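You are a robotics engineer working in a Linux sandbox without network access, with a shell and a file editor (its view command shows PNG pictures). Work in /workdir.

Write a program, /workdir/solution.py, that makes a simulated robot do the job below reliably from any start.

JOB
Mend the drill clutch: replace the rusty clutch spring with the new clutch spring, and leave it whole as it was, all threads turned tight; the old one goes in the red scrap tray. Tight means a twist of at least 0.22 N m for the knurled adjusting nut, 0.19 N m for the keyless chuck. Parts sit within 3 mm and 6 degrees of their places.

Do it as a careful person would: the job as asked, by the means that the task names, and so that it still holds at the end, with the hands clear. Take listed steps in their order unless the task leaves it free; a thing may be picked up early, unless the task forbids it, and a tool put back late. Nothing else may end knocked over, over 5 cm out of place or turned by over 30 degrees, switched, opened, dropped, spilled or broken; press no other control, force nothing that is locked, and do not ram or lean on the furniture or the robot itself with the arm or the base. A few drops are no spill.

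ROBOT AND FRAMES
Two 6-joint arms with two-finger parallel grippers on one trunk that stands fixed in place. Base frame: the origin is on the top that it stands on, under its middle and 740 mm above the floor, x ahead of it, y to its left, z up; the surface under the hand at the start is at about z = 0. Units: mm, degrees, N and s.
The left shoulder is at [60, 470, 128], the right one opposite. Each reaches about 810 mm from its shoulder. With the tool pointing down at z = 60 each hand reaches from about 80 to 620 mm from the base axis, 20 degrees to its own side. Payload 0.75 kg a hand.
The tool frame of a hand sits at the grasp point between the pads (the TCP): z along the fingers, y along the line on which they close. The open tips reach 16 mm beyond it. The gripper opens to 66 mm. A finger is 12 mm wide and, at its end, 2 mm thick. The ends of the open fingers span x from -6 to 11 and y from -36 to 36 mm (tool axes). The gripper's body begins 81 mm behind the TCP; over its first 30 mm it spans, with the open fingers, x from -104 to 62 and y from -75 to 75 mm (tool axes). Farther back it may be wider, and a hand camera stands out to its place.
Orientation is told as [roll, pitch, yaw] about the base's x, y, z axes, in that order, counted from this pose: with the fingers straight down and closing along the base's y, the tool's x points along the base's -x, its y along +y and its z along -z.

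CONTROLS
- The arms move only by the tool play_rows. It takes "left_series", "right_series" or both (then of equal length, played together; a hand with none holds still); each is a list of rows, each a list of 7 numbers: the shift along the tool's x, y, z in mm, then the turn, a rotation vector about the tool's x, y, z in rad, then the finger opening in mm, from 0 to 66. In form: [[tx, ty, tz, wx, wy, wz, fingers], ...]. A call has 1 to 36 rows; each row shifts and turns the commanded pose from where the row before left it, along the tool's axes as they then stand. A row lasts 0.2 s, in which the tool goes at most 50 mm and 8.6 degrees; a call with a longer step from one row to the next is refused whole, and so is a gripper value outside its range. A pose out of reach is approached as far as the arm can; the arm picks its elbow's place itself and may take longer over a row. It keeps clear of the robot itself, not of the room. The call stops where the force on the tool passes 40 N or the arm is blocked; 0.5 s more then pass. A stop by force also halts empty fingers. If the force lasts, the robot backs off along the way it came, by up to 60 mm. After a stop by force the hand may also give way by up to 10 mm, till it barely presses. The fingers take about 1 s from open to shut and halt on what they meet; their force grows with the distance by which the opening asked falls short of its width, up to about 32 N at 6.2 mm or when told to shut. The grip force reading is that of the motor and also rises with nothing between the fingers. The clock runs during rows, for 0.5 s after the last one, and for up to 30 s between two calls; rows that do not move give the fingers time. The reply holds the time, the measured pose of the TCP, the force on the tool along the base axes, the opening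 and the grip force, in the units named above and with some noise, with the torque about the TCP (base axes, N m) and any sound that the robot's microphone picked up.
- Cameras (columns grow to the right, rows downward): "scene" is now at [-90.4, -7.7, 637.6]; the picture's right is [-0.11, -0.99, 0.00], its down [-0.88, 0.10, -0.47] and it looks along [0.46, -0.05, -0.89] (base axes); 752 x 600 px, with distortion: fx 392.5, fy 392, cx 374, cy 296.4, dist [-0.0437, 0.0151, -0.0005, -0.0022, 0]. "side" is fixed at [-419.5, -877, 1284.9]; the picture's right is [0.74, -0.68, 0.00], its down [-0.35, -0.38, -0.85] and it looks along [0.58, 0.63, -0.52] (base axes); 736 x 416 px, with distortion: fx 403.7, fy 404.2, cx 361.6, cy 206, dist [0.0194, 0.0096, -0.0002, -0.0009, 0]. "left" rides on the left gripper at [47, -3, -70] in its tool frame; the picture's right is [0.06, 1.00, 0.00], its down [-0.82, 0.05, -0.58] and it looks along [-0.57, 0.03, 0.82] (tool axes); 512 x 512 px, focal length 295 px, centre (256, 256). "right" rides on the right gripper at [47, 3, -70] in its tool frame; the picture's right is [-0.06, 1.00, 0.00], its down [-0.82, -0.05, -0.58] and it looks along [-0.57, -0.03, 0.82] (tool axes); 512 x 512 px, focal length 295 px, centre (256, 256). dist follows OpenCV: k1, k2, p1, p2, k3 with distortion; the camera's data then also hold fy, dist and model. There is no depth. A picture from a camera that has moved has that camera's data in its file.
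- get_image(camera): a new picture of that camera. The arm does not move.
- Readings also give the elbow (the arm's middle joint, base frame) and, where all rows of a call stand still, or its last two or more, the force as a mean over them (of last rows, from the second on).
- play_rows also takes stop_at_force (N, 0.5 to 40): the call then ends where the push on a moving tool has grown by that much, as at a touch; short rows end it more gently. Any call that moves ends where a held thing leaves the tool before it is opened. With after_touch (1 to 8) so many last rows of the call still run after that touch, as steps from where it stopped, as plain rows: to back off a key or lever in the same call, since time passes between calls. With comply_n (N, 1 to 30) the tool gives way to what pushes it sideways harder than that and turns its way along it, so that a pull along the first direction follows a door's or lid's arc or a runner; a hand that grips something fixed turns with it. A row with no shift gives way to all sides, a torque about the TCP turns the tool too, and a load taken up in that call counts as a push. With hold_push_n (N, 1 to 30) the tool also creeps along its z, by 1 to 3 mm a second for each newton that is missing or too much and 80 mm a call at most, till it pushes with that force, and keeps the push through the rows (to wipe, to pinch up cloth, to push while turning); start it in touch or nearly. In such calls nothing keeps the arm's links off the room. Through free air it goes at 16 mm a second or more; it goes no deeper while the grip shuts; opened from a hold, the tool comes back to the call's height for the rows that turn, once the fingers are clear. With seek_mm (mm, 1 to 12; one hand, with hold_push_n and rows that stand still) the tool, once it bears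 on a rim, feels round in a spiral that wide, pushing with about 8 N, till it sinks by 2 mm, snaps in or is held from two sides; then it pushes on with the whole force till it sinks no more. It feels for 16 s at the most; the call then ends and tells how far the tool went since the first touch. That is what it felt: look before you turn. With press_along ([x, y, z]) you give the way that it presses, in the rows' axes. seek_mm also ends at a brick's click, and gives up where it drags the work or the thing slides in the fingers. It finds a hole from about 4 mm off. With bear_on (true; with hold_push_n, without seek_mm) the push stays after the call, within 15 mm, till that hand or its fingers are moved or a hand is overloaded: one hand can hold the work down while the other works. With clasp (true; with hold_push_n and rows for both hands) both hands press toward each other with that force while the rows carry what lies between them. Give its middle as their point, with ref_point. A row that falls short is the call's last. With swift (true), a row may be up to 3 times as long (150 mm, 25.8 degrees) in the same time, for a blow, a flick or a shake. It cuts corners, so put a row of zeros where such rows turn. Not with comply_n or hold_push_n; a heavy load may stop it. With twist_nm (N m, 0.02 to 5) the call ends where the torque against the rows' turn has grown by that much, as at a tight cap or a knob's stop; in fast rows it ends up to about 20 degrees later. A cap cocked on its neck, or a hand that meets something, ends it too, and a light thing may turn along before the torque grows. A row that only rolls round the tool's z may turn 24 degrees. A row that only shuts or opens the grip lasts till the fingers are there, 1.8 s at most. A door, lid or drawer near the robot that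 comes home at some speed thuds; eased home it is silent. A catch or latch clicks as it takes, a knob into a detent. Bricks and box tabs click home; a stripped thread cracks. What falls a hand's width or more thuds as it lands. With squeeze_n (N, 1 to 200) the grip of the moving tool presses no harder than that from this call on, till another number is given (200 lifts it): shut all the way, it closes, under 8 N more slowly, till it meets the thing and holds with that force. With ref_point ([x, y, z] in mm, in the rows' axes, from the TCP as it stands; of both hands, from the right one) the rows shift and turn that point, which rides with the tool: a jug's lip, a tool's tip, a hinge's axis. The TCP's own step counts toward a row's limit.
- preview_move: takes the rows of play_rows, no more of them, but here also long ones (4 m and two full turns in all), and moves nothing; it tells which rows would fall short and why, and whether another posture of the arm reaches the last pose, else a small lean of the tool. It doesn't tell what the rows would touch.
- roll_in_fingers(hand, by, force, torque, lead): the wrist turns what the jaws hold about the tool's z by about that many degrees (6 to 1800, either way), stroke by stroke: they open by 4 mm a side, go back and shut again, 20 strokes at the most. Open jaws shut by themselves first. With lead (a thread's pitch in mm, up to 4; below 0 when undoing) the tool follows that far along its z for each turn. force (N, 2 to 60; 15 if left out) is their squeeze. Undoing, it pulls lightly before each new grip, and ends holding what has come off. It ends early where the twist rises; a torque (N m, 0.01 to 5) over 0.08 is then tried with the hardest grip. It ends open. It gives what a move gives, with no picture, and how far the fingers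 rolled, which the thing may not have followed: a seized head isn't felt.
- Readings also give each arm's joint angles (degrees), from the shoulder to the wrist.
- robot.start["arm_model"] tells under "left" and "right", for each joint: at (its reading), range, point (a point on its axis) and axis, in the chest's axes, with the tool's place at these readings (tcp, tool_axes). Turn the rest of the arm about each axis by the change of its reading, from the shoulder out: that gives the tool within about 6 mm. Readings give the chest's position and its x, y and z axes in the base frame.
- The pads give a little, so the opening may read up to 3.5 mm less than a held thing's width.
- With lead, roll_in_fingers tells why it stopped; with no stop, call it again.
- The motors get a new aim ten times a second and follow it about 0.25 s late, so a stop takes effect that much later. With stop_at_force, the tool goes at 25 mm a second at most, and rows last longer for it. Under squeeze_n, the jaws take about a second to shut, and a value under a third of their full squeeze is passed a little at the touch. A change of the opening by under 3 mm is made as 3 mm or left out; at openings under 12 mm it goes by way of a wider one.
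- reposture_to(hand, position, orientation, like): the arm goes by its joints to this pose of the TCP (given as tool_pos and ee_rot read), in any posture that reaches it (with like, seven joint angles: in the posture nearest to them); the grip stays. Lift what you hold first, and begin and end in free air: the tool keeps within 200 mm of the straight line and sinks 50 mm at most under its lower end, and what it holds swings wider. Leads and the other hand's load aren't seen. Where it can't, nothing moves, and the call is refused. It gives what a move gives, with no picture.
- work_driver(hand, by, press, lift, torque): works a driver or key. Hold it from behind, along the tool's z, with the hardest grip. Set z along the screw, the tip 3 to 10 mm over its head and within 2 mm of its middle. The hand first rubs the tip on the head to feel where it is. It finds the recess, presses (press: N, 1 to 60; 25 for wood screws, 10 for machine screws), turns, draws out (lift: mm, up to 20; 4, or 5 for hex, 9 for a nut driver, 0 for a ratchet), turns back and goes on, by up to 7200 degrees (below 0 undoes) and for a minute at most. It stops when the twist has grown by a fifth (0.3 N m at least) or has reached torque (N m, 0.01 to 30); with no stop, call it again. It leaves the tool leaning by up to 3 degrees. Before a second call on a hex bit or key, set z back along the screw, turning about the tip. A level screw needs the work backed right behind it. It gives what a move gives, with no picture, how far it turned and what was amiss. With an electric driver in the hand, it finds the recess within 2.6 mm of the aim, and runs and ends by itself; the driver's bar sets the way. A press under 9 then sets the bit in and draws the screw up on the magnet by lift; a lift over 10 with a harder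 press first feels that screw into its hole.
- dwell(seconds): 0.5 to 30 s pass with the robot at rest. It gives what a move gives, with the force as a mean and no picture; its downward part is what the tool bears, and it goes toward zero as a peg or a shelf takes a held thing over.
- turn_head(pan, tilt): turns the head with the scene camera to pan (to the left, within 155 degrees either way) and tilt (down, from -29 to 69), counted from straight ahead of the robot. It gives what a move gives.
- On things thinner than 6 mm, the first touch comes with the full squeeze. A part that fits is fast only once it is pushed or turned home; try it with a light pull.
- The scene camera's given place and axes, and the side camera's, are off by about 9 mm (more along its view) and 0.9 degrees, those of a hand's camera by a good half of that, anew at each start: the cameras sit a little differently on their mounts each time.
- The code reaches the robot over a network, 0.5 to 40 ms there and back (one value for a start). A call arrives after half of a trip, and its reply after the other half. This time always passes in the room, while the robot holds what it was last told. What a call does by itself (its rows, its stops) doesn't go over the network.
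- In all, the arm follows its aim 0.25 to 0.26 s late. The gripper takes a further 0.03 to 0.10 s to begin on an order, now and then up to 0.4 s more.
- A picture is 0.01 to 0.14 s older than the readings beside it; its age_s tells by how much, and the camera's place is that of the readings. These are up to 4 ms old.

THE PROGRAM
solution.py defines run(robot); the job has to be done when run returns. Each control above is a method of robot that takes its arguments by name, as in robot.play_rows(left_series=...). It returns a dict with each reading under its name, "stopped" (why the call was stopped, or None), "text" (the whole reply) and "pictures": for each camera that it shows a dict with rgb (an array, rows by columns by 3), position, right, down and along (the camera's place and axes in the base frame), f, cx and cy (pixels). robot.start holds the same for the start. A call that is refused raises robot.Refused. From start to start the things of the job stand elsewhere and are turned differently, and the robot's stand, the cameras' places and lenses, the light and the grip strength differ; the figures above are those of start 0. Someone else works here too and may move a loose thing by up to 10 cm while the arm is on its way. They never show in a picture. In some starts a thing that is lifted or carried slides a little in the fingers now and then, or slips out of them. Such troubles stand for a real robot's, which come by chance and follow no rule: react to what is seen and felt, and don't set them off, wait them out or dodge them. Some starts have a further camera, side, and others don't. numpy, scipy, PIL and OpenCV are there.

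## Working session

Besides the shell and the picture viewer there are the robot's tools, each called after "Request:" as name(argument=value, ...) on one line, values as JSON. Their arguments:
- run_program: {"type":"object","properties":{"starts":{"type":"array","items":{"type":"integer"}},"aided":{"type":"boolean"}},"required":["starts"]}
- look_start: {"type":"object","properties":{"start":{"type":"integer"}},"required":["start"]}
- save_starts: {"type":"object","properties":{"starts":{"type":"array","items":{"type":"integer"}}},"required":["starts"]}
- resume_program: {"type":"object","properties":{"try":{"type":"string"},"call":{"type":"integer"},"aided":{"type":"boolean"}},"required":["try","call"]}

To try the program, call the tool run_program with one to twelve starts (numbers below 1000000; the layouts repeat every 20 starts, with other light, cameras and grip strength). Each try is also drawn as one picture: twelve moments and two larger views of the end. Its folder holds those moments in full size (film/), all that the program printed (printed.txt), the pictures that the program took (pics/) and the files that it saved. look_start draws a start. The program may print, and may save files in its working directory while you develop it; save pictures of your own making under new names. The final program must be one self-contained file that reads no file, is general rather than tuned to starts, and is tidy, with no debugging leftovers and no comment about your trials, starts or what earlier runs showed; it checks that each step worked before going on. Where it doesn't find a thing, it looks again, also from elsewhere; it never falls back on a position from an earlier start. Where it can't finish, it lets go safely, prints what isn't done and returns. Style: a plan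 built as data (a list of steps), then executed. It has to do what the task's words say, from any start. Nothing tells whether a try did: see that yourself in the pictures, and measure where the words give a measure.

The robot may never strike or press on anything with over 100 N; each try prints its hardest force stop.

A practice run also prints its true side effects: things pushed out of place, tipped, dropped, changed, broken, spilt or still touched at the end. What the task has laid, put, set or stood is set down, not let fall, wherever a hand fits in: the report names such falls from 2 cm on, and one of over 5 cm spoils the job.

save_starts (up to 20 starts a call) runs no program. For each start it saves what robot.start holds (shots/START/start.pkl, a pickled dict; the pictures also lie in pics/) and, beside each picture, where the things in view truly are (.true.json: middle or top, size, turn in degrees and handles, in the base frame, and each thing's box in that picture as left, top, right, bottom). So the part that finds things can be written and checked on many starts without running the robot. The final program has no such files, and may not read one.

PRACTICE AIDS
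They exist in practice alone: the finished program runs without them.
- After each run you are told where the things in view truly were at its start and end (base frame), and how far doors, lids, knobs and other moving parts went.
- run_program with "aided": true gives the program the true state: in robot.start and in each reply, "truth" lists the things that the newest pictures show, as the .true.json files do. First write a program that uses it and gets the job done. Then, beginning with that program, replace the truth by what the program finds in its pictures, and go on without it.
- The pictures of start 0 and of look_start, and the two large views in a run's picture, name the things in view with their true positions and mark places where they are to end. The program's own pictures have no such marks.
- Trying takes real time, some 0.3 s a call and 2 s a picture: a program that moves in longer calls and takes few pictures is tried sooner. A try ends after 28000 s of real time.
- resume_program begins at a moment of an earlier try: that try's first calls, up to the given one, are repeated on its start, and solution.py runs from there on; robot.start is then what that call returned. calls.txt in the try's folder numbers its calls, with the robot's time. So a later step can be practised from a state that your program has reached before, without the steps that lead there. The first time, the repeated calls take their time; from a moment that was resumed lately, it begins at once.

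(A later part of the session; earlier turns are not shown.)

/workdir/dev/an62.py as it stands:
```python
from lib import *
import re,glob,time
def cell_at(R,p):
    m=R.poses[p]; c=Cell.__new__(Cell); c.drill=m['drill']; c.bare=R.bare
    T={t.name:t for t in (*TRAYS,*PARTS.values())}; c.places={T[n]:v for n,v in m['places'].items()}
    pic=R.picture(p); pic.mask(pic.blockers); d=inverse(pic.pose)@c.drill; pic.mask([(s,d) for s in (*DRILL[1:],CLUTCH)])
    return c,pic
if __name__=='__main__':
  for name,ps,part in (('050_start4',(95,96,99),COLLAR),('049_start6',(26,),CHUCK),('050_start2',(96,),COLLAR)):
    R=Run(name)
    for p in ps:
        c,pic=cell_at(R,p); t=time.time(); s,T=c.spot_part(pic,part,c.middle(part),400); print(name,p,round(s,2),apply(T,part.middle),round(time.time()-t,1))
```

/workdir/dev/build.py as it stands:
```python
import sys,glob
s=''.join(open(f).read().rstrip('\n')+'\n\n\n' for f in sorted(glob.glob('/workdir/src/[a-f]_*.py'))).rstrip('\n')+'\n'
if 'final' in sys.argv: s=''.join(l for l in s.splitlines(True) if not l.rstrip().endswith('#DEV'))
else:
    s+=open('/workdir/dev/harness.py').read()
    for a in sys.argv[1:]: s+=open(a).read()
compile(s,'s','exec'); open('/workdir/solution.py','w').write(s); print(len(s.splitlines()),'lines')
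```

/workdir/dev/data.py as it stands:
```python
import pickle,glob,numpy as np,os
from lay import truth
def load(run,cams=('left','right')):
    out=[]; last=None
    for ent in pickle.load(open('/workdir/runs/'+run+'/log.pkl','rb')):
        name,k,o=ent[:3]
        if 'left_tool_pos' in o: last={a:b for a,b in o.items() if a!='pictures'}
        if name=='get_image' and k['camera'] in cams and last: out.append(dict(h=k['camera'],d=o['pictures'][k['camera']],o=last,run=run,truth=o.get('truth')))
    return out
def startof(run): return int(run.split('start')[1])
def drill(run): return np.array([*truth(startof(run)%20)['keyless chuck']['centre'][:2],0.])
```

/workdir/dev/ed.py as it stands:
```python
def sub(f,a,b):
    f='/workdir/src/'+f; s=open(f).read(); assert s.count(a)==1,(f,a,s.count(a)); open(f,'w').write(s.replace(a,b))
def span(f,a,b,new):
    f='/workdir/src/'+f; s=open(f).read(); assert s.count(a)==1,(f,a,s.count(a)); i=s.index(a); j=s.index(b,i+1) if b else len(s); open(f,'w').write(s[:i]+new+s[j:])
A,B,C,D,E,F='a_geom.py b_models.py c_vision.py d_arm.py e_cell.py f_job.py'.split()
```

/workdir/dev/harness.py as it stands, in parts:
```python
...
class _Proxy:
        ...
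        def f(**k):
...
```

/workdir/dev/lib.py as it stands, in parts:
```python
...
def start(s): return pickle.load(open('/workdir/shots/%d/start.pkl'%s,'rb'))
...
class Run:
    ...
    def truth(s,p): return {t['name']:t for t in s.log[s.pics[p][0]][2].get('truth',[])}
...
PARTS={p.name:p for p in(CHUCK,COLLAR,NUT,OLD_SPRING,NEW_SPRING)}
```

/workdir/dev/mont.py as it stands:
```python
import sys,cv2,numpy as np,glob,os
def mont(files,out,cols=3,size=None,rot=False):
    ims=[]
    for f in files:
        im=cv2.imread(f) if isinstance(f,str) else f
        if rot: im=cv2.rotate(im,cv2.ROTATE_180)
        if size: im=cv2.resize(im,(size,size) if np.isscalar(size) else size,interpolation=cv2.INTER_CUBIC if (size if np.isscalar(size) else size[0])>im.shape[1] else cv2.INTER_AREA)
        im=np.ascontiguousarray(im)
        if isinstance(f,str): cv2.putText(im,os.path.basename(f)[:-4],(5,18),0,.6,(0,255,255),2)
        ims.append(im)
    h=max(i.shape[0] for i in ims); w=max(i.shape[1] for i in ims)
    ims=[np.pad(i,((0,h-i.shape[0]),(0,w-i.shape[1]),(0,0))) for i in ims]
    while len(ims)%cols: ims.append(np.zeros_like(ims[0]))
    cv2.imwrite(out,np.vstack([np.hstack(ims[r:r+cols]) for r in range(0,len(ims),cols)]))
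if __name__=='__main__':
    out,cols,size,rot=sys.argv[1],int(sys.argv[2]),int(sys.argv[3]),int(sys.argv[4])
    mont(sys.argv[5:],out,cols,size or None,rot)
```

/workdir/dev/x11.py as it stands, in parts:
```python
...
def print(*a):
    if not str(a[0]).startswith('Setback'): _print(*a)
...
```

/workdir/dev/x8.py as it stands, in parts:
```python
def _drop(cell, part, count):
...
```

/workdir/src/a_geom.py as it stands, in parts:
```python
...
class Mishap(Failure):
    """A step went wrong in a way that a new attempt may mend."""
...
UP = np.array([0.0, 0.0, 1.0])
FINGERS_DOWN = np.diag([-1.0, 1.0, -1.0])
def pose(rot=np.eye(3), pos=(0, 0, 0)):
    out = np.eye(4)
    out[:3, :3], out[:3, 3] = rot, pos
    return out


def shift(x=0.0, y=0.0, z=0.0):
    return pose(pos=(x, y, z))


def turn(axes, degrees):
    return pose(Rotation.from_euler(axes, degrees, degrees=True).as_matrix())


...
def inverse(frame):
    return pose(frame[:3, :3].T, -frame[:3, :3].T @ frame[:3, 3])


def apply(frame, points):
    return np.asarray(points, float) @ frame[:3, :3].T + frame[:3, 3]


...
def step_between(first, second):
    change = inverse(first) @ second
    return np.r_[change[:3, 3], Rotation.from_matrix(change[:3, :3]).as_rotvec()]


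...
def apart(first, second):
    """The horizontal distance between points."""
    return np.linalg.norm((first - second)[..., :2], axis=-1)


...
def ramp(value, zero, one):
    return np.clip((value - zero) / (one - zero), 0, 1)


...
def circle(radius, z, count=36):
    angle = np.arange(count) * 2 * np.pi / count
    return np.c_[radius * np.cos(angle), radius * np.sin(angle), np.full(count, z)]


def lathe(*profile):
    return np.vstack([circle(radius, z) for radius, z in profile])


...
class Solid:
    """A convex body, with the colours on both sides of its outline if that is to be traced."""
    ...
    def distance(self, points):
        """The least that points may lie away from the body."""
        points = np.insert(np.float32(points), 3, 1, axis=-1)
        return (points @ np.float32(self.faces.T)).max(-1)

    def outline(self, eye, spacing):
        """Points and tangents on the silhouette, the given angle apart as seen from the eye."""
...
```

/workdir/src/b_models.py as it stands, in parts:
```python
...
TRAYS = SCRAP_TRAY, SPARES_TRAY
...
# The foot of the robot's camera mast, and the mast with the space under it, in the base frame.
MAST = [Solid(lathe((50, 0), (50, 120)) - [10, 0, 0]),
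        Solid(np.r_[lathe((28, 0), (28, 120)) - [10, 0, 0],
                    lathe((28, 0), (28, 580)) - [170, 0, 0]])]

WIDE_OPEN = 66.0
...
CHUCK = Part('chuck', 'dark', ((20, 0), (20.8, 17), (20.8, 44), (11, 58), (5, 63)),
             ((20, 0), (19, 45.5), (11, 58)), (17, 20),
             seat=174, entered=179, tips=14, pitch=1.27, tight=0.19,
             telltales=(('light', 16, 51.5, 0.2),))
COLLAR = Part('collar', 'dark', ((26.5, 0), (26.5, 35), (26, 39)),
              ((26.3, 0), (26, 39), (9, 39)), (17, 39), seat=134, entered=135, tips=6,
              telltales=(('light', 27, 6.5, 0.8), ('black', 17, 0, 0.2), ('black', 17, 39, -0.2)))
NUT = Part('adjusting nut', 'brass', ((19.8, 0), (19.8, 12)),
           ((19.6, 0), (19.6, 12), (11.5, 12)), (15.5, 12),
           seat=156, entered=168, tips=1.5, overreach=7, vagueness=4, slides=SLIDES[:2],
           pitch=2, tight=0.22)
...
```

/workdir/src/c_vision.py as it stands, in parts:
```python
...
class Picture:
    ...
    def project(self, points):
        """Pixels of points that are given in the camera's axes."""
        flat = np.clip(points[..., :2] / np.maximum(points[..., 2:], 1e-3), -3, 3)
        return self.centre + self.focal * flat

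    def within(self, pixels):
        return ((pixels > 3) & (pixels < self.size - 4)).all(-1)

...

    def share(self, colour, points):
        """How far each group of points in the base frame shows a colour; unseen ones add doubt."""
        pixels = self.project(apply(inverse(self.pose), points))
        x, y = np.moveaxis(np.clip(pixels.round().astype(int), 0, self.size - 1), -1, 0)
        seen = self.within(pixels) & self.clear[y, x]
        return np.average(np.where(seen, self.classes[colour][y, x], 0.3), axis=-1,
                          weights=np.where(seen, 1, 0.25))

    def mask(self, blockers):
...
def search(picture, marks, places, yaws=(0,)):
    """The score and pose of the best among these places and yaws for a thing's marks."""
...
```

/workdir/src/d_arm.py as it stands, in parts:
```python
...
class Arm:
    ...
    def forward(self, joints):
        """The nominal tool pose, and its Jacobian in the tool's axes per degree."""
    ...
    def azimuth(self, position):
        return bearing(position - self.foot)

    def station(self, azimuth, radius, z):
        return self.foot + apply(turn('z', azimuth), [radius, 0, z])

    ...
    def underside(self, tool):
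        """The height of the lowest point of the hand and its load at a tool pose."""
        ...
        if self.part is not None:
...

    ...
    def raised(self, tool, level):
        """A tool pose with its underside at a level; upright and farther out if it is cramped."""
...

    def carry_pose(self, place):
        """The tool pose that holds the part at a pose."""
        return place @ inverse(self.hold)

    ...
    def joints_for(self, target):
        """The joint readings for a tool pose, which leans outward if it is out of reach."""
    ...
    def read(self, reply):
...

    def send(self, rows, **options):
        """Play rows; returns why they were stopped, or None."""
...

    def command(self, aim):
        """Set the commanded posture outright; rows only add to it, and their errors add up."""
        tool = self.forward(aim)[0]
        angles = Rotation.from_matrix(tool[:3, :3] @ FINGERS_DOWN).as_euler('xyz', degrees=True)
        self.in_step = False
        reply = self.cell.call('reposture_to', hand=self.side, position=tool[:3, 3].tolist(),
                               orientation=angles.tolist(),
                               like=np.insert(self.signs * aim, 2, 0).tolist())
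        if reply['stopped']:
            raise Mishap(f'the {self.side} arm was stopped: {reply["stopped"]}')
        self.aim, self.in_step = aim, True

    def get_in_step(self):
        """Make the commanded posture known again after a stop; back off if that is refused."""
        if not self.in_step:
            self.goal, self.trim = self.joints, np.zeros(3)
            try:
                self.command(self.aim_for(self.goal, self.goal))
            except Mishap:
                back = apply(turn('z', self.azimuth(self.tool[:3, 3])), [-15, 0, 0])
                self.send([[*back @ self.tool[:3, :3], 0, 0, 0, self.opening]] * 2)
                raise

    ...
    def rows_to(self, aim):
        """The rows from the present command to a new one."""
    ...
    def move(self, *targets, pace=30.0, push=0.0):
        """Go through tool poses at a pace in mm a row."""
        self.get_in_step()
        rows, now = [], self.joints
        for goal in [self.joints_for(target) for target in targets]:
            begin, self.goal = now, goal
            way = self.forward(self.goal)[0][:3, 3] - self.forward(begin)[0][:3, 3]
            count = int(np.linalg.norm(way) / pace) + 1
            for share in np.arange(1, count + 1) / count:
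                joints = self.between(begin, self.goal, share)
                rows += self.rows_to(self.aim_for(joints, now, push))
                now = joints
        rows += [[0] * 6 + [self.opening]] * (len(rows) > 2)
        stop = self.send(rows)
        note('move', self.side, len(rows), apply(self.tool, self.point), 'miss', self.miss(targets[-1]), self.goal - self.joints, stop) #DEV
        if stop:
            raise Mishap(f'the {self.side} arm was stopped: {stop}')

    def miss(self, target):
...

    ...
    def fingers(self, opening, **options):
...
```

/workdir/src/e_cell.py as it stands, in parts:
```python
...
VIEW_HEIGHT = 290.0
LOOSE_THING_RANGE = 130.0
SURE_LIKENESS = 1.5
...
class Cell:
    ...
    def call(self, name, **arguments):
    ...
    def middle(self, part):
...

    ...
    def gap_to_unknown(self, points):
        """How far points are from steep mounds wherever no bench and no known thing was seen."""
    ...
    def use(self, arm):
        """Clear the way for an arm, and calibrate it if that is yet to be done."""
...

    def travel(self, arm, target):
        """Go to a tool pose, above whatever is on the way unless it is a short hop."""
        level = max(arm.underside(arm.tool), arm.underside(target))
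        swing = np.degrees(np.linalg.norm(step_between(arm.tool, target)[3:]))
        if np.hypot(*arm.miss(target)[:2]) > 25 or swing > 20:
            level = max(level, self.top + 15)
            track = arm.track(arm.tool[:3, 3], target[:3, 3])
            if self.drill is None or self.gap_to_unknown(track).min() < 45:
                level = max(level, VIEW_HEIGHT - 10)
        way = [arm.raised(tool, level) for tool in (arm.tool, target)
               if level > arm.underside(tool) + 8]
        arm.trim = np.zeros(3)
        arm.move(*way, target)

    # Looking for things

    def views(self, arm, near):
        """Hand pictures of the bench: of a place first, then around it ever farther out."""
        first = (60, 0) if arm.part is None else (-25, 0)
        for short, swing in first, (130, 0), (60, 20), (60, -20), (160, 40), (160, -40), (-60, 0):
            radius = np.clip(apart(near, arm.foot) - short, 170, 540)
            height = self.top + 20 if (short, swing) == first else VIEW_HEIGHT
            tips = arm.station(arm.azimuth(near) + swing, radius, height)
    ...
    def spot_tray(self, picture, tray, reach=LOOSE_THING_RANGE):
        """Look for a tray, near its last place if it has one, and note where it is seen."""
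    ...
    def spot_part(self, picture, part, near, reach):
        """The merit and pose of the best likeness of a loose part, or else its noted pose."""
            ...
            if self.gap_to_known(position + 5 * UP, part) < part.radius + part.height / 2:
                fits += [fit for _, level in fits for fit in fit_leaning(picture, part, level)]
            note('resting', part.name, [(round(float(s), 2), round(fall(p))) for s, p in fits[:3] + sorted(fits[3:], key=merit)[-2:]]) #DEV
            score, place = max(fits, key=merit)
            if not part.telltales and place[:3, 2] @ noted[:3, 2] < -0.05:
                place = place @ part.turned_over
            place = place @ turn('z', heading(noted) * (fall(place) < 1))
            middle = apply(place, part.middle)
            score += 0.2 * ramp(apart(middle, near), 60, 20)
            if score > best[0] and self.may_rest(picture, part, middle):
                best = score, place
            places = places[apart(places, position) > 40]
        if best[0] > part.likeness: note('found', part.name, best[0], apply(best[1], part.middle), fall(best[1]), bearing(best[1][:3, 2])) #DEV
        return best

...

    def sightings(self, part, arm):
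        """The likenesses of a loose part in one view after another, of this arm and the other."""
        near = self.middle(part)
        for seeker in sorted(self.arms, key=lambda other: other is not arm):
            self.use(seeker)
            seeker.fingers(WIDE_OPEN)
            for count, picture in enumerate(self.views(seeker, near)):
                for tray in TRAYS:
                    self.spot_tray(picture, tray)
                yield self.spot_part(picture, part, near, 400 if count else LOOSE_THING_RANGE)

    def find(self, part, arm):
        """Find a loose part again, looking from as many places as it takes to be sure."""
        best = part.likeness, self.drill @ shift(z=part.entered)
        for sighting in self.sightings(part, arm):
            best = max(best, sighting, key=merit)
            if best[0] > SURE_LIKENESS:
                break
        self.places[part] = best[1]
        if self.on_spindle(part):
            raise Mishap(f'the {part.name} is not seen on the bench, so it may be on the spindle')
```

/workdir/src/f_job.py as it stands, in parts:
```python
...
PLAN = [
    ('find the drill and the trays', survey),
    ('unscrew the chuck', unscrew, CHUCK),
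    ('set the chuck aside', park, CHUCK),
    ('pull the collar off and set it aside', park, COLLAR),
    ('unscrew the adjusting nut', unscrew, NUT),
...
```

View /tmp/a.png

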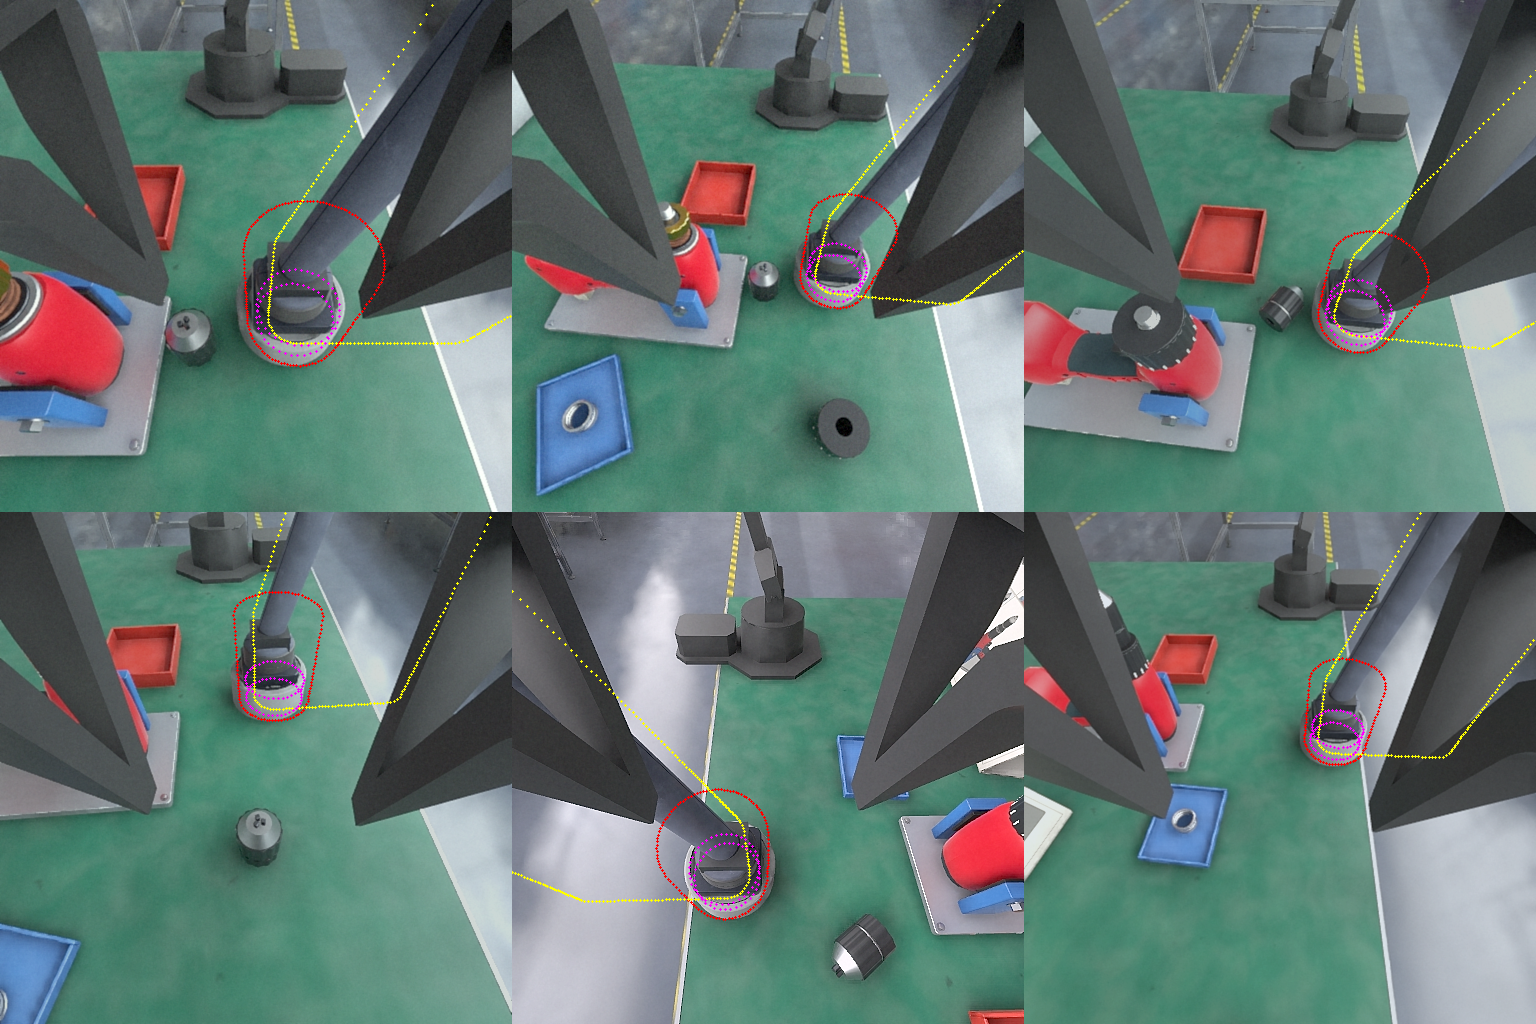

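```bash
cd /workdir/dev && cat > e77.py <<'EOF'
from ed import *
sub(B, """MAST = [Solid(lathe((50, 0), (50, 120)) - [10, 0, 0]),
        Solid(np.r_[lathe((28, 0), (28, 120)) - [10, 0, 0],
                    lathe((28, 0), (28, 580)) - [170, 0, 0]])]
""", """MAST = [Solid(lathe((50, 0), (50, 35), (34, 110)) - [10, 0, 0]),
        Solid(np.r_[lathe((24, 0), (24, 120)) - [10, 0, 0],
                    lathe((24, 0), (24, 580)) - [170, 0, 0]])]
""")
span(D, "    def command(self, aim):", "    def get_in_step(", '''    def command(self, aim):
        """Set the commanded posture outright if allowed; rows only add to it, and their errors."""
        tool = self.forward(aim)[0]
        angles = Rotation.from_matrix(tool[:3, :3] @ FINGERS_DOWN).as_euler('xyz', degrees=True)
        try:
            stop = self.cell.call('reposture_to', hand=self.side, position=tool[:3, 3].tolist(),
                                  orientation=angles.tolist(),
                                  like=np.insert(self.signs * aim, 2, 0).tolist())['stopped']
        except Mishap:
            if not self.in_step:
                raise
            stop = self.send(self.rows_to(aim))
        self.aim, self.in_step = aim, not stop
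        if stop:
            raise Mishap(f'the {self.side} arm was stopped: {stop}')

''')
sub(D, '''    def carry_pose(self, place):
''', '''    def drawn_in(self, tool):
        """A tool pose moved toward the shoulder till the arm can swing past the mast with it."""
        position = tool[:3, 3]
        radius = min(apart(position, self.foot), 300)
        return pose(tool[:3, :3], self.station(self.azimuth(position), radius, position[2]))

    def carry_pose(self, place):
''')
span(E, "    def travel(self, arm, target):", "    # Looking for things", '''    def travel(self, arm, target):
        """Go to a tool pose; unless it is a short hop, above all things and round the mast."""
        level = max(arm.underside(arm.tool), arm.underside(target))
        swing = np.degrees(np.linalg.norm(step_between(arm.tool, target)[3:]))
        track = arm.track(arm.tool[:3, 3], target[:3, 3])
        hop = np.hypot(*arm.miss(target)[:2]) < 25 and swing < 20
        if not hop:
            level = max(level, self.top + 15)
            if self.drill is None or self.gap_to_unknown(track).min() < 45:
                level = max(level, VIEW_HEIGHT - 10)
        way = [arm.raised(tool, level) if level > arm.underside(tool) + 8 else tool
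               for tool in (arm.tool, target)]
        if not hop and MAST[1].distance(apply(inverse(arm.base), track + level * UP)).min() < 90:
            way[1:1] = map(arm.drawn_in, way[:])
        arm.trim = np.zeros(3)
        arm.move(*way, target)

''')
sub(D, """        for goal in [self.joints_for(target) for target in targets]:
            begin, self.goal = now, goal
            way = self.forward(self.goal)[0][:3, 3] - self.forward(begin)[0][:3, 3]
""", """        for goal in [self.joints_for(target) for target in targets]:
            if rows and np.allclose(goal, now):
                continue
            begin, self.goal = now, goal
            way = self.forward(self.goal)[0][:3, 3] - self.forward(begin)[0][:3, 3]
""") if False else None
sub(E, """            score += 0.2 * ramp(apart(middle, near), 60, 20)
""", """            score += 0.2 * ramp(apart(middle, self.middle(part)), 60, 20)
""")
span(E, "    def sightings(self, part, arm):", "    def find(", '''    def sightings(self, part, arm):
        """The likenesses of a loose part in one view after another, of this arm and the other."""
        near = self.middle(part)
        for seeker in sorted(self.arms, key=lambda other: other is not arm):
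            self.use(seeker)
            seeker.fingers(WIDE_OPEN)
            for count, picture in enumerate(self.views(seeker, near)):
                for tray in TRAYS:
                    self.spot_tray(picture, tray)
                score, place = self.spot_part(picture, part, near,
                                              400 if count else LOOSE_THING_RANGE)
                if part.likeness < score <= SURE_LIKENESS:
                    score, place = self.second_look(part, seeker, apply(place, part.middle))
                yield score, place

    def second_look(self, part, arm, middle):
        """The likeness of a part in a view that is aimed at where it may be."""
        for picture in self.views(arm, middle):
            if picture.shows(middle + circle(part.radius, 0)).all():
                score, place = self.spot_part(picture, part, middle, 24)
                return score * (apart(apply(place, part.middle), middle) < 25), place
        return 0.0, None

''')
sub(C, '''    def share(self, colour, points):
        """How far each group of points in the base frame shows a colour; unseen ones add doubt."""
        pixels = self.project(apply(inverse(self.pose), points))
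        x, y = np.moveaxis(np.clip(pixels.round().astype(int), 0, self.size - 1), -1, 0)
        seen = self.within(pixels) & self.clear[y, x]
        return np.average(np.where(seen, self.classes[colour][y, x], 0.3), axis=-1,
                          weights=np.where(seen, 1, 0.25))
''', '''    def locate(self, points):
        """Whether points in the base frame are in view, and their rows and columns."""
        pixels = self.project(apply(inverse(self.pose), points))
        x, y = np.moveaxis(np.clip(pixels.round().astype(int), 0, self.size - 1), -1, 0)
        return self.within(pixels) & self.clear[y, x], y, x

    def share(self, colour, points):
        """How far each group of points in the base frame shows a colour; unseen ones add doubt."""
        seen, y, x = self.locate(points)
        return np.average(np.where(seen, self.classes[colour][y, x], 0.3), axis=-1,
                          weights=np.where(seen, 1, 0.25))
''')
sub(E, "if picture.shows(middle + circle(part.radius, 0)).all():", "if picture.locate(middle + circle(part.radius, 0))[0].mean() > 0.8:")
EOF
python3 e77.py; cd ..; cat runs/05[1236]*/notes.txt | grep -E " found " | awk '{for(i=1;i<=NF;i++) if($i ~ /^[0-9]\.[0-9][0-9]$/){n=$(i-1); v=$i; break}; b=(v<=1.5)?"unsure":"sure"; c[n" "b]++} END{for(k in c) print k,c[k]}' | sort
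```

```text
chuck sure 149
chuck unsure 92
collar sure 128
collar unsure 12
nut sure 144
nut unsure 17
spring sure 58
spring unsure 61
```

```bash
cd /workdir/dev && cat > e78.py <<'EOF'
from ed import *
sub(E, """        arm.trim = np.zeros(3)
        arm.move(*way, target)
""", """        arm.trim = np.zeros(3)
        arm.move(*[tool for tool in way if tool is not start and tool is not target], target)
""")
sub(E, """        level = max(arm.underside(arm.tool), arm.underside(target))
        swing = np.degrees(np.linalg.norm(step_between(arm.tool, target)[3:]))
        track = arm.track(arm.tool[:3, 3], target[:3, 3])
""", """        start = arm.tool
        level = max(arm.underside(start), arm.underside(target))
        swing = np.degrees(np.linalg.norm(step_between(start, target)[3:]))
        track = arm.track(start[:3, 3], target[:3, 3])
""")
sub(E, """               for tool in (arm.tool, target)]
        if not hop and MAST[1].distance(apply(inverse(arm.base), track + level * UP)).min() < 90:
            way[1:1] = map(arm.drawn_in, way[:])
""", """               for tool in (start, target)]
        if not hop and MAST[1].distance(apply(inverse(arm.base), track + level * UP)).min() < 90:
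            way = [way[0], *map(arm.drawn_in, way), way[1]]
""")
EOF
python3 e78.py; cd ..; for f in runs/05[23]*/notes.txt; do grep -E "found new" $f | awk '{printf "%s ", $7}'; echo -n "| "; done; echo; for f in runs/05[23]*/notes.txt; do grep -E "found chuck" $f | head -4 | awk '{printf "%s ", $6}'; echo -n "| "; done
```

```text
1.84 1.86 | 1.79 1.76 | 1.77 1.85 | 1.81 1.88 | 1.81 1.79 | 1.79 1.76 | 1.81 1.76 | 1.77 1.82 | 1.83 1.81 1.19 1.26 1.32 1.25 1.23 1.29 1.15 1.21 1.22 1.15 1.49 1.35 1.24 1.30 1.37 1.37 1.30 1.34 1.28 1.15 1.30 1.43 1.36 1.17 1.38 1.38 1.25 1.33 1.50 1.19 1.34 1.22 1.16 1.25 1.30 1.45 1.46 1.14 1.14 1.43 1.37 1.39 1.20 1.22 1.21 1.27 1.26 1.48 1.13 1.46 1.20 1.50 1.22 1.27 1.29 1.16 1.51 1.18 1.25 1.16 1.22 1.30 1.52 | | 1.73 1.73 | 1.81 1.78 | 1.80 1.83 | 1.80 1.83 | 1.82 1.87 | 1.95 1.71 | 1.83 1.83 | 1.81 1.75 | 
1.68 1.61 | 1.55 1.60 | 1.64 1.57 1.64 1.66 | 1.58 1.52 | 1.57 1.64 | 1.67 1.61 | 1.59 1.64 | 1.60 1.54 | | 1.43 1.37 1.41 1.33 | 1.63 1.68 | 1.61 1.54 | 1.65 1.63 | 1.57 1.47 1.45 1.41 | 1.65 1.62 | 1.58 1.59 | 1.55 1.49 | 1.60 1.48 1.47 1.47 | 
```

```bash
cd /workdir/dev && cat > an76.py <<'EOF'
from lib import *
from an62 import cell_at
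import re
from multiprocessing import Pool
NAMES={'chuck':'keyless chuck','collar':'clutch collar','adjusting nut':'knurled adjusting nut','rusty spring':'rusty clutch spring'}
def job(name):
    R=Run(name); out=[]; L=open('/workdir/runs/%s/notes.txt'%name).read().splitlines(); tr={}; nxt=[]
    for l in L:
        m=re.search(r'TRUTH (.*?) \[([^]]*)\]',l)
        if m: tr[m.group(1)]=np.array(m.group(2).split(','),float)
        m=re.search(r'p(\d+) +found (.*?) (\d\.\d+) \[([^]]*)\] (\S+) (\S+)',l)
        if m and m.group(2) in NAMES:
            p=int(m.group(1)); part=PARTS[m.group(2)]; mid=np.array(m.group(4).split(),float); f,b=float(m.group(5)),float(m.group(6))
            t=R.truth(p).get(NAMES[part.name]); t=np.array(t['centre']) if t else None
            c,pic=cell_at(R,p); D=R.poses[p]['drill'][:2,3]; T0=np.array(R.start['truth'][0]['centre']) if False else None
            ax=[x for x in R.start['truth'] if x['name']=='keyless chuck'][0]['centre'][:2]
            real=t is not None and np.linalg.norm(mid[:2]-D-(t[:2]-ax))<30
            place=shift(*mid)@turn('yz',[f,b])@shift(*-part.middle)
            bonus=0.2*ramp(apart(mid,c.middle(part)),60,20) if part in c.places else 0
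            eye=apply(inverse(place),pic.pose[:3,3]); pts,_=part.body.outline(eye,0.01); cen=part.body.vertices.mean(0)
            inner=apply(place,np.vstack([cen+(pts-cen)*k for k in (.3,.55,.8)])); seen,y,x=pic.locate(inner)
            br=pic.rgb.mean(2)[y,x][seen]
            outer=apply(place,cen+(pts-cen)*1.35); s2,y,x=pic.locate(outer)
            out.append((name,p,part.name,real,float(m.group(3))-bonus,seen.mean(),np.percentile(br,25) if len(br) else 0,np.median(br) if len(br) else 0,pic.classes['green'][y,x][s2].mean() if s2.any() else 0,f,np.linalg.norm(pic.pose[:3,3]-mid)))
    return out
if __name__=='__main__':
    names=[f.split('/')[-2] for k in ('049','050','056') for f in sorted(glob.glob('/workdir/runs/%s_*/log.pkl'%k))]
    with Pool(2) as P: o=sum(P.map(job,names),[])
    pickle.dump(o,open('/tmp/res76.pkl','wb'))
    for n in NAMES:
        for real in (True,False):
            a=np.array([x[4:9] for x in o if x[2]==n and x[3]==real])
            if len(a): print(n,real,len(a),*['%s %s'%(k,np.percentile(a[:,i],[2,10,50,90,98]).round(2)) for i,k in enumerate(('raw','seen','b25','b50','green'))],sep='\n   ' if n=='chuck' else ' ')
EOF
OMP_NUM_THREADS=1 python3 an76.py 2>&1 | tail -30 | cut -c1-260
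```

```text
chuck
   True
   395
   raw [1.19 1.3  1.4  1.49 1.55]
   seen [0.74 1.   1.   1.   1.  ]
   b25 [33.53 37.44 49.98 72.54 80.94]
   b50 [ 43.04  48.26  82.41  98.12 111.63]
   green [0.04 0.6  1.   1.   1.  ]
chuck
   False
   13
   raw [1.11 1.12 1.16 1.42 1.48]
   seen [0.21 0.27 0.98 1.   1.  ]
   b25 [ 40.06  70.2  103.9  113.89 166.65]
   b50 [ 57.38  72.68 151.02 203.69 212.16]
   green [0.   0.   0.49 1.   1.  ]
collar True 341 raw [1.18 1.35 1.53 1.71 1.81] seen [0.83 0.99 1.   1.   1.  ] b25 [ 2.67  7.17 42.86 48.56 55.44] b50 [ 9.8  24.82 48.31 63.04 68.26] green [0.25 0.45 1.   1.   1.  ]
collar False 80 raw [1.14 1.21 1.33 1.5  1.6 ] seen [0.24 0.39 1.   1.   1.  ] b25 [ 29.64  34.56  71.44 120.65 154.35] b50 [ 41.65  46.92  88.71 148.92 163.71] green [0.   0.   0.47 0.69 0.84]
adjusting nut True 302 raw [1.2  1.31 1.66 1.73 1.76] seen [1. 1. 1. 1. 1.] b25 [ 19.25  23.14  29.83  56.79 103.19] b50 [ 33.14  37.79  57.59  84.25 111.86] green [0. 0. 1. 1. 1.]
adjusting nut False 26 raw [1.63 1.64 1.67 1.72 1.74] seen [1. 1. 1. 1. 1.] b25 [22.85 23.35 28.28 31.9  32.75] b50 [34.9  38.23 43.25 76.25 85.26] green [1. 1. 1. 1. 1.]
rusty spring True 175 raw [1.16 1.26 1.43 1.6  1.67] seen [0.23 0.76 1.   1.   1.  ] b25 [14.01 18.95 28.41 58.65 62.8 ] b50 [18.97 27.2  37.87 71.01 84.63] green [0.   0.02 0.8  1.   1.  ]
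rusty spring False 61 raw [1.01 1.12 1.21 1.53 1.61] seen [1. 1. 1. 1. 1.] b25 [19.26 20.67 32.08 58.23 75.62] b50 [29.74 31.49 50.56 68.64 84.3 ] green [0.   0.   0.53 1.   1.  ]
```

```bash
cd /workdir/dev && cat > an77.py <<'EOF'
from lib import *
from an62 import cell_at
import re
o=pickle.load(open('/tmp/res76.pkl','rb')); lab={(x[0],x[1],x[2]):x for x in o}; out=[]
for name in sorted({x[0] for x in o}):
    R=Run(name)
    for l in open('/workdir/runs/%s/notes.txt'%name):
        m=re.search(r'p(\d+) +found (chuck|collar) (\d\.\d+) \[([^]]*)\] (\S+) (\S+)',l)
        if m:
            p=int(m.group(1)); part=PARTS[m.group(2)]; mid=np.array(m.group(4).split(),float); pic=R.picture(p)
            place=shift(*mid)@turn('yz',[float(m.group(5)),float(m.group(6))])@shift(*-part.middle)
            r=[]
            for k in (.5,.75):
                seen,y,x=pic.locate(apply(place,part.middle+k*(part.body.vertices-part.middle))); r.append(np.percentile(np.where(seen,pic.rgb[y,x].mean(1),0),25))
            x=lab[name,p,part.name]; out.append((part.name,x[3],x[4],*r,name,p))
for n in 'chuck','collar':
    for real in True,False:
        a=np.array([x[2:5] for x in out if x[0]==n and x[1]==real and x[2]>1.2]); print(n,real,len(a),np.percentile(a[:,1],[5,25,50,75,95,99,100]).round(),np.percentile(a[:,2],[5,25,50,75,95,99,100]).round())
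print([(x[5][4:],x[6],round(x[2],2)) for x in out if x[0]=='collar' and not x[1] and x[2]>1.3 and x[4]<70][:30])
EOF
python3 an77.py
```

```text
chuck True 385 [ 39.  48.  67.  83.  95. 105. 121.] [ 37.  44.  50.  57.  67.  79. 100.]
chuck False 6 [10. 48. 70. 71. 72. 72. 72.] [ 8. 39. 66. 70. 71. 71. 71.]
collar True 328 [ 7. 36. 46. 50. 64. 73. 86.] [ 5. 37. 46. 49. 63. 70. 81.]
collar False 73 [  0.  43.  72. 107. 135. 157. 161.] [  0.  44.  68.  96. 133. 152. 159.]
[('start10', 108, np.float64(1.32)), ('start10', 109, np.float64(1.33)), ('start10', 112, np.float64(1.33)), ('start10', 116, np.float64(1.37)), ('start10', 121, np.float64(1.33)), ('start10', 122, np.float64(1.37)), ('start10', 134, np.float64(1.33)), ('start10', 144, np.float64(1.36)), ('start10', 147, np.float64(1.5)), ('start2', 97, np.float64(1.36)), ('start2', 109, np.float64(1.37)), ('start2', 111, np.float64(1.49)), ('start2', 114, np.float64(1.39)), ('start1', 147, np.float64(1.31)), ('start13', 135, np.float64(1.62)), ('start3', 103, np.float64(1.59)), ('start7', 178, np.float64(1.56))]
```

```bash
cd /workdir/dev && cat > e79.py <<'EOF'
from ed import *
sub(E, "ramp(apart(middle, self.middle(part)), 60, 20)", "ramp(apart(middle, near), 60, 20)")
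sub(E, "middle), middle) < 25), place", "middle), middle) < 15), place")
EOF
python3 e79.py; cd ..; cp dev/x8.py dev/x12.py; cat >> dev/x12.py <<'EOF'
def drops(cell, part, n):
    for count in range(n):
        if not _drop(cell, part, 2 * count): break
_perform = perform
def perform(cell, step, *a):
    global ATTEMPTS
    ATTEMPTS = 5
    return _perform(cell, step, *a)
PLAN[:] = [PLAN[0], PLAN[1], ('drop chuck', drops, CHUCK, 3), ('drop collar', drops, COLLAR, 1), PLAN[4], ('drop nut', drops, NUT, 3), PLAN[-1]]
EOF
python3 dev/build.py dev/x12.py; cat > dev/s.sh <<'EOF'
for d in /workdir/runs/$1_*; do echo "== ${d##*start}"; grep -E "DROP|SKEW|RESULT|MISHAP" $d/notes.txt | awk '{$2="";$3="";print}' | sed -E 's/ +/ /g; s/the commanded p.*//; s/adjusting //' | cut -c1-120 | awk '{k=$0; sub(/^[^ ]+ /,"",k); if (k==p) n++; else {if(n) printf " x%d", n+1; n=0; printf "%s%s", ($2=="DROP"?"\n":" | "), ($2=="DROP"?$0:k)}; p=k} END{print ""}'; done
EOF
```

```text
2037 lines
```

Request:
run_program(starts=[5,7,2,6,9,14,16,19], aided=true)

```text
start 5: the program ran to its end; ended at 816 s after 504 calls; force stops 1, the hardest at 40 N; side effects: rw chuck was dropped, not set down; rw nut was dropped, not set down; picture: runs/057_start5/film.png
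truly, at the start (base frame, mm): clutch spring middle [246.0, 335.0, 12.0], turned -105.0 degrees; clutch collar middle [180.0, 100.0, 154.0], turned -90.0 degrees; keyless chuck middle [180.0, 100.0, 206.0], turned -90.0 degrees; red scrap tray top [190.0, -100.0, 4.0], turned -90.0 degrees; leaflet middle [458.0, 399.0, 133.0], turned -95.0 degrees; spares tray middle [246.0, 335.0, 6.0], turned -105.0 degrees
truly, at the end (base frame, mm): clutch spring middle [246.0, 335.0, 12.0], turned -105.0 degrees; knurled adjusting nut middle [304.0, 574.0, 6.0], turned 62.0 degrees; clutch collar middle [247.0, 665.0, 20.0], turned 76.0 degrees; keyless chuck middle [32.0, 223.0, 32.0], turned 132.0 degrees; rusty clutch spring middle [180.0, 100.0, 148.0], turned -90.0 degrees; red scrap tray top [198.0, -82.0, 4.0], turned -87.0 degrees; leaflet middle [458.0, 399.0, 133.0], turned -95.0 degrees; spares tray middle [246.0, 335.0, 6.0], turned -105.0 degrees
The new spring is in, the drill is whole and tight, and the old spring is scrapped.
clock 816.4 calls 504 pics 134 cpu 108 MB 321

start 7: the program ran to its end; ended at 886 s after 448 calls; force stops 2, the hardest at 47 N; side effects: rw nut was dropped, not set down; rw chuck was dropped, not set down; picture: runs/057_start7/film.png
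truly, at the start (base frame, mm): clutch spring middle [275.0, 213.0, 12.0], turned -60.0 degrees; clutch collar middle [180.0, 50.0, 154.0], turned -90.0 degrees; keyless chuck middle [180.0, 50.0, 206.0], turned -90.0 degrees; red scrap tray top [190.0, -150.0, 4.0], turned -90.0 degrees; spares tray middle [275.0, 213.0, 6.0], turned -60.0 degrees; leaflet middle [511.0, 344.0, 133.0], turned -101.0 degrees
truly, at the end (base frame, mm): 
chuck 0 FAILED
The new spring is in, the drill is whole and tight, and the old spring is scrapped.
clock 885.8 calls 448 pics 125 cpu 208 MB 317

start 2: the program ran to its end; ended at 961 s after 542 calls; force stops 0; side effects: rw chuck was dropped, not set down; rw nut was dropped, not set down; picture: runs/057_start2/film.png
truly, at the start (base frame, mm): clutch spring middle [220.0, 258.0, 12.0], turned -108.0 degrees; clutch collar middle [180.0, 100.0, 154.0], turned -90.0 degrees; keyless chuck middle [180.0, 100.0, 206.0], turned -90.0 degrees; red scrap tray top [190.0, -100.0, 4.0], turned -90.0 degrees; leaflet middle [454.0, 416.0, 133.0], turned -91.0 degrees; spares tray middle [220.0, 258.0, 6.0], turned -108.0 degrees
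truly, at the end (base frame, mm): clutch spring middle [220.0, 258.0, 12.0], turned -108.0 degrees; knurled adjusting nut middle [255.0, 651.0, 6.0], turned -168.0 degrees; clutch collar middle [-37.0, 249.0, 27.0], turned -147.0 degrees; keyless chuck middle [13.0, 196.0, 32.0], turned 176.0 degrees; rusty clutch spring middle [180.0, 100.0, 148.0], turned -90.0 degrees; red scrap tray top [190.0, -106.0, 4.0], turned -91.0 degrees; leaflet middle [454.0, 416.0, 133.0], turned -91.0 degrees; spares tray middle [220.0, 258.0, 6.0], turned -108.0 degrees
collar 0 FAILED
The new spring is in, the drill is whole and tight, and the old spring is scrapped.
clock 961.3 calls 542 pics 155 cpu 169 MB 340

start 6: the program ran to its end; ended at 843 s after 540 calls; force stops 0; side effects: rw chuck was dropped, not set down; rw nut was dropped, not set down; picture: runs/057_start6/film.png
truly, at the start (base frame, mm): clutch spring middle [128.0, 177.0, 12.0], turned -117.0 degrees; clutch collar middle [130.0, -50.0, 154.0], turned -90.0 degrees; keyless chuck middle [130.0, -50.0, 206.0], turned -90.0 degrees; red scrap tray top [140.0, -250.0, 4.0], turned -90.0 degrees; leaflet middle [408.0, 240.0, 133.0], turned -106.0 degrees; scrap tray middle [140.0, -250.0, 13.0], turned -90.0 degrees
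truly, at the end (base frame, mm): clutch spring middle [128.0, 177.0, 12.0], turned -117.0 degrees; knurled adjusting nut middle [234.0, 162.0, 6.0], turned 74.0 degrees; clutch collar middle [397.0, -407.0, 20.0], turned -10.0 degrees; keyless chuck middle [306.0, -289.0, 32.0], turned -131.0 degrees; rusty clutch spring middle [130.0, -50.0, 148.0], turned -90.0 degrees; red scrap tray top [140.0, -250.0, 4.0], turned -90.0 degrees; leaflet middle [409.0, 240.0, 133.0], turned -107.0 degrees; scrap tray middle [140.0, -250.0, 13.0], turned -90.0 degrees
The new spring is in, the drill is whole and tight, and the old spring is scrapped.
clock 843.2 calls 540 pics 144 cpu 117 MB 326

start 9: the program ran to its end; ended at 854 s after 421 calls; force stops 0; side effects: rw chuck on the floor; rw chuck was dropped, not set down; rw nut was dropped, not set down; picture: runs/057_start9/film.png
truly, at the start (base frame, mm): clutch spring middle [151.0, 64.0, 12.0], turned -75.0 degrees; clutch collar middle [180.0, -100.0, 154.0], turned -90.0 degrees; keyless chuck middle [180.0, -100.0, 206.0], turned -90.0 degrees; red scrap tray top [190.0, -300.0, 4.0], turned -90.0 degrees; leaflet middle [412.0, 230.0, 133.0], turned -87.0 degrees; scrap tray middle [190.0, -300.0, 13.0], turned -90.0 degrees
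truly, at the end (base frame, mm): clutch spring middle [151.0, 64.0, 12.0], turned -75.0 degrees; knurled adjusting nut middle [23.0, -230.0, 45.0], turned 13.0 degrees; clutch collar middle [17.0, -213.0, 20.0], turned -108.0 degrees; keyless chuck middle [-139.0, -568.0, -719.0], turned 165.0 degrees; rusty clutch spring middle [180.0, -100.0, 148.0], turned -90.0 degrees; red scrap tray top [190.0, -300.0, 4.0], turned -90.0 degrees; leaflet middle [412.0, 230.0, 133.0], turned -87.0 degrees; scrap tray middle [190.0, -300.0, 13.0], turned -90.0 degrees
chuck 0 FAILED
adjusting nut 4 FAILED
The new spring is in, the drill is whole and tight, and the old spring is scrapped.
clock 853.8 calls 421 pics 131 cpu 210 MB 363

start 14: the program ran to its end; ended at 873 s after 535 calls; force stops 0; side effects: rw nut was dropped, not set down; rw chuck was dropped, not set down; picture: runs/057_start14/film.png
truly, at the start (base frame, mm): clutch spring middle [244.0, 178.0, 12.0], turned -75.0 degrees; clutch collar middle [180.0, 0.0, 154.0], turned -90.0 degrees; keyless chuck middle [180.0, 0.0, 206.0], turned -90.0 degrees; red scrap tray top [190.0, -200.0, 4.0], turned -90.0 degrees; scrap tray middle [190.0, -200.0, 13.0], turned -90.0 degrees; spares tray middle [244.0, 178.0, 6.0], turned -75.0 degrees; leaflet middle [566.0, 195.0, 133.0], turned -90.0 degrees
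truly, at the end (base frame, mm): clutch spring middle [245.0, 178.0, 12.0], turned -76.0 degrees; knurled adjusting nut middle [90.0, -22.0, 6.0], turned -20.0 degrees; clutch collar middle [129.0, 157.0, 20.0], turned -163.0 degrees; keyless chuck middle [37.0, 212.0, 32.0], turned -144.0 degrees; rusty clutch spring middle [180.0, 0.0, 148.0], turned -90.0 degrees; red scrap tray top [190.0, -200.0, 4.0], turned -90.0 degrees; scrap tray middle [190.0, -200.0, 13.0], turned -90.0 degrees
adjusting nut 2 FAILED
The new spring is in, the drill is whole and tight, and the old spring is scrapped.
clock 873.3 calls 535 pics 151 cpu 152 MB 354

start 16: the program ran to its end; ended at 716 s after 416 calls; force stops 1, the hardest at 51 N; side effects: rw nut was dropped, not set down; rw chuck was dropped, not set down; picture: runs/057_start16/film.png
truly, at the start (base frame, mm): clutch spring middle [244.0, 224.0, 12.0], turned -119.0 degrees; clutch collar middle [230.0, 50.0, 154.0], turned -90.0 degrees; keyless chuck middle [230.0, 50.0, 206.0], turned -90.0 degrees; red scrap tray top [240.0, -150.0, 4.0], turned -90.0 degrees; leaflet middle [503.0, 369.0, 133.0], turned -100.0 degrees; spares tray middle [244.0, 224.0, 6.0], turned -119.0 degrees
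truly, at the end (base frame, mm): clutch spring middle [244.0, 224.0, 12.0], turned -119.0 degrees; knurled adjusting nut middle [204.0, 222.0, 16.0], turned 105.0 degrees; clutch collar middle [357.0, 677.0, 27.0], turned -93.0 degrees; keyless chuck middle [15.0, 193.0, 32.0], turned -50.0 degrees; rusty clutch spring middle [230.0, 50.0, 148.0], turned -90.0 degrees; red scrap tray top [240.0, -150.0, 4.0], turned -90.0 degrees; leaflet middle [503.0, 369.0, 133.0], turned -100.0 degrees; spares tray middle [244.0, 224.0, 6.0], turned -119.0 degrees; scrap tray middle [240.0, -150.0, 13.0], turned -90.0 degrees
collar 0 FAILED
adjusting nut 2 FAILED
The new spring is in, the drill is whole and tight, and the old spring is scrapped.
clock 716.3 calls 416 pics 114 cpu 97 MB 339

start 19: the program ran to its end; ended at 584 s after 326 calls; force stops 0; side effects: rw chuck was dropped, not set down; rw nut was dropped, not set down; picture: runs/057_start19/film.png
truly, at the start (base frame, mm): clutch spring middle [80.0, 178.0, 12.0], turned -64.0 degrees; clutch collar middle [180.0, 0.0, 154.0], turned -90.0 degrees; keyless chuck middle [180.0, 0.0, 206.0], turned -90.0 degrees; red scrap tray top [190.0, -200.0, 4.0], turned -90.0 degrees; leaflet middle [510.0, 240.0, 133.0], turned -70.0 degrees; scrap tray middle [190.0, -200.0, 13.0], turned -90.0 degrees
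truly, at the end (base frame, mm): clutch spring middle [80.0, 178.0, 12.0], turned -64.0 degrees; knurled adjusting nut middle [369.0, -278.0, 6.0], turned -132.0 degrees; clutch collar middle [66.0, -11.0, 26.0], turned -98.0 degrees; keyless chuck middle [119.0, 35.0, 30.0], turned 86.0 degrees; rusty clutch spring middle [180.0, 0.0, 148.0], turned -90.0 degrees; red scrap tray top [187.0, -204.0, 4.0], turned -90.0 degrees; leaflet middle [510.0, 240.0, 133.0], turned -70.0 degrees; scrap tray middle [187.0, -204.0, 13.0], turned -90.0 degrees
chuck 0 FAILED
collar 0 FAILED
The new spring is in, the drill is whole and tight, and the old spring is scrapped.
clock 583.6 calls 326 pics 86 cpu 155 MB 282
```

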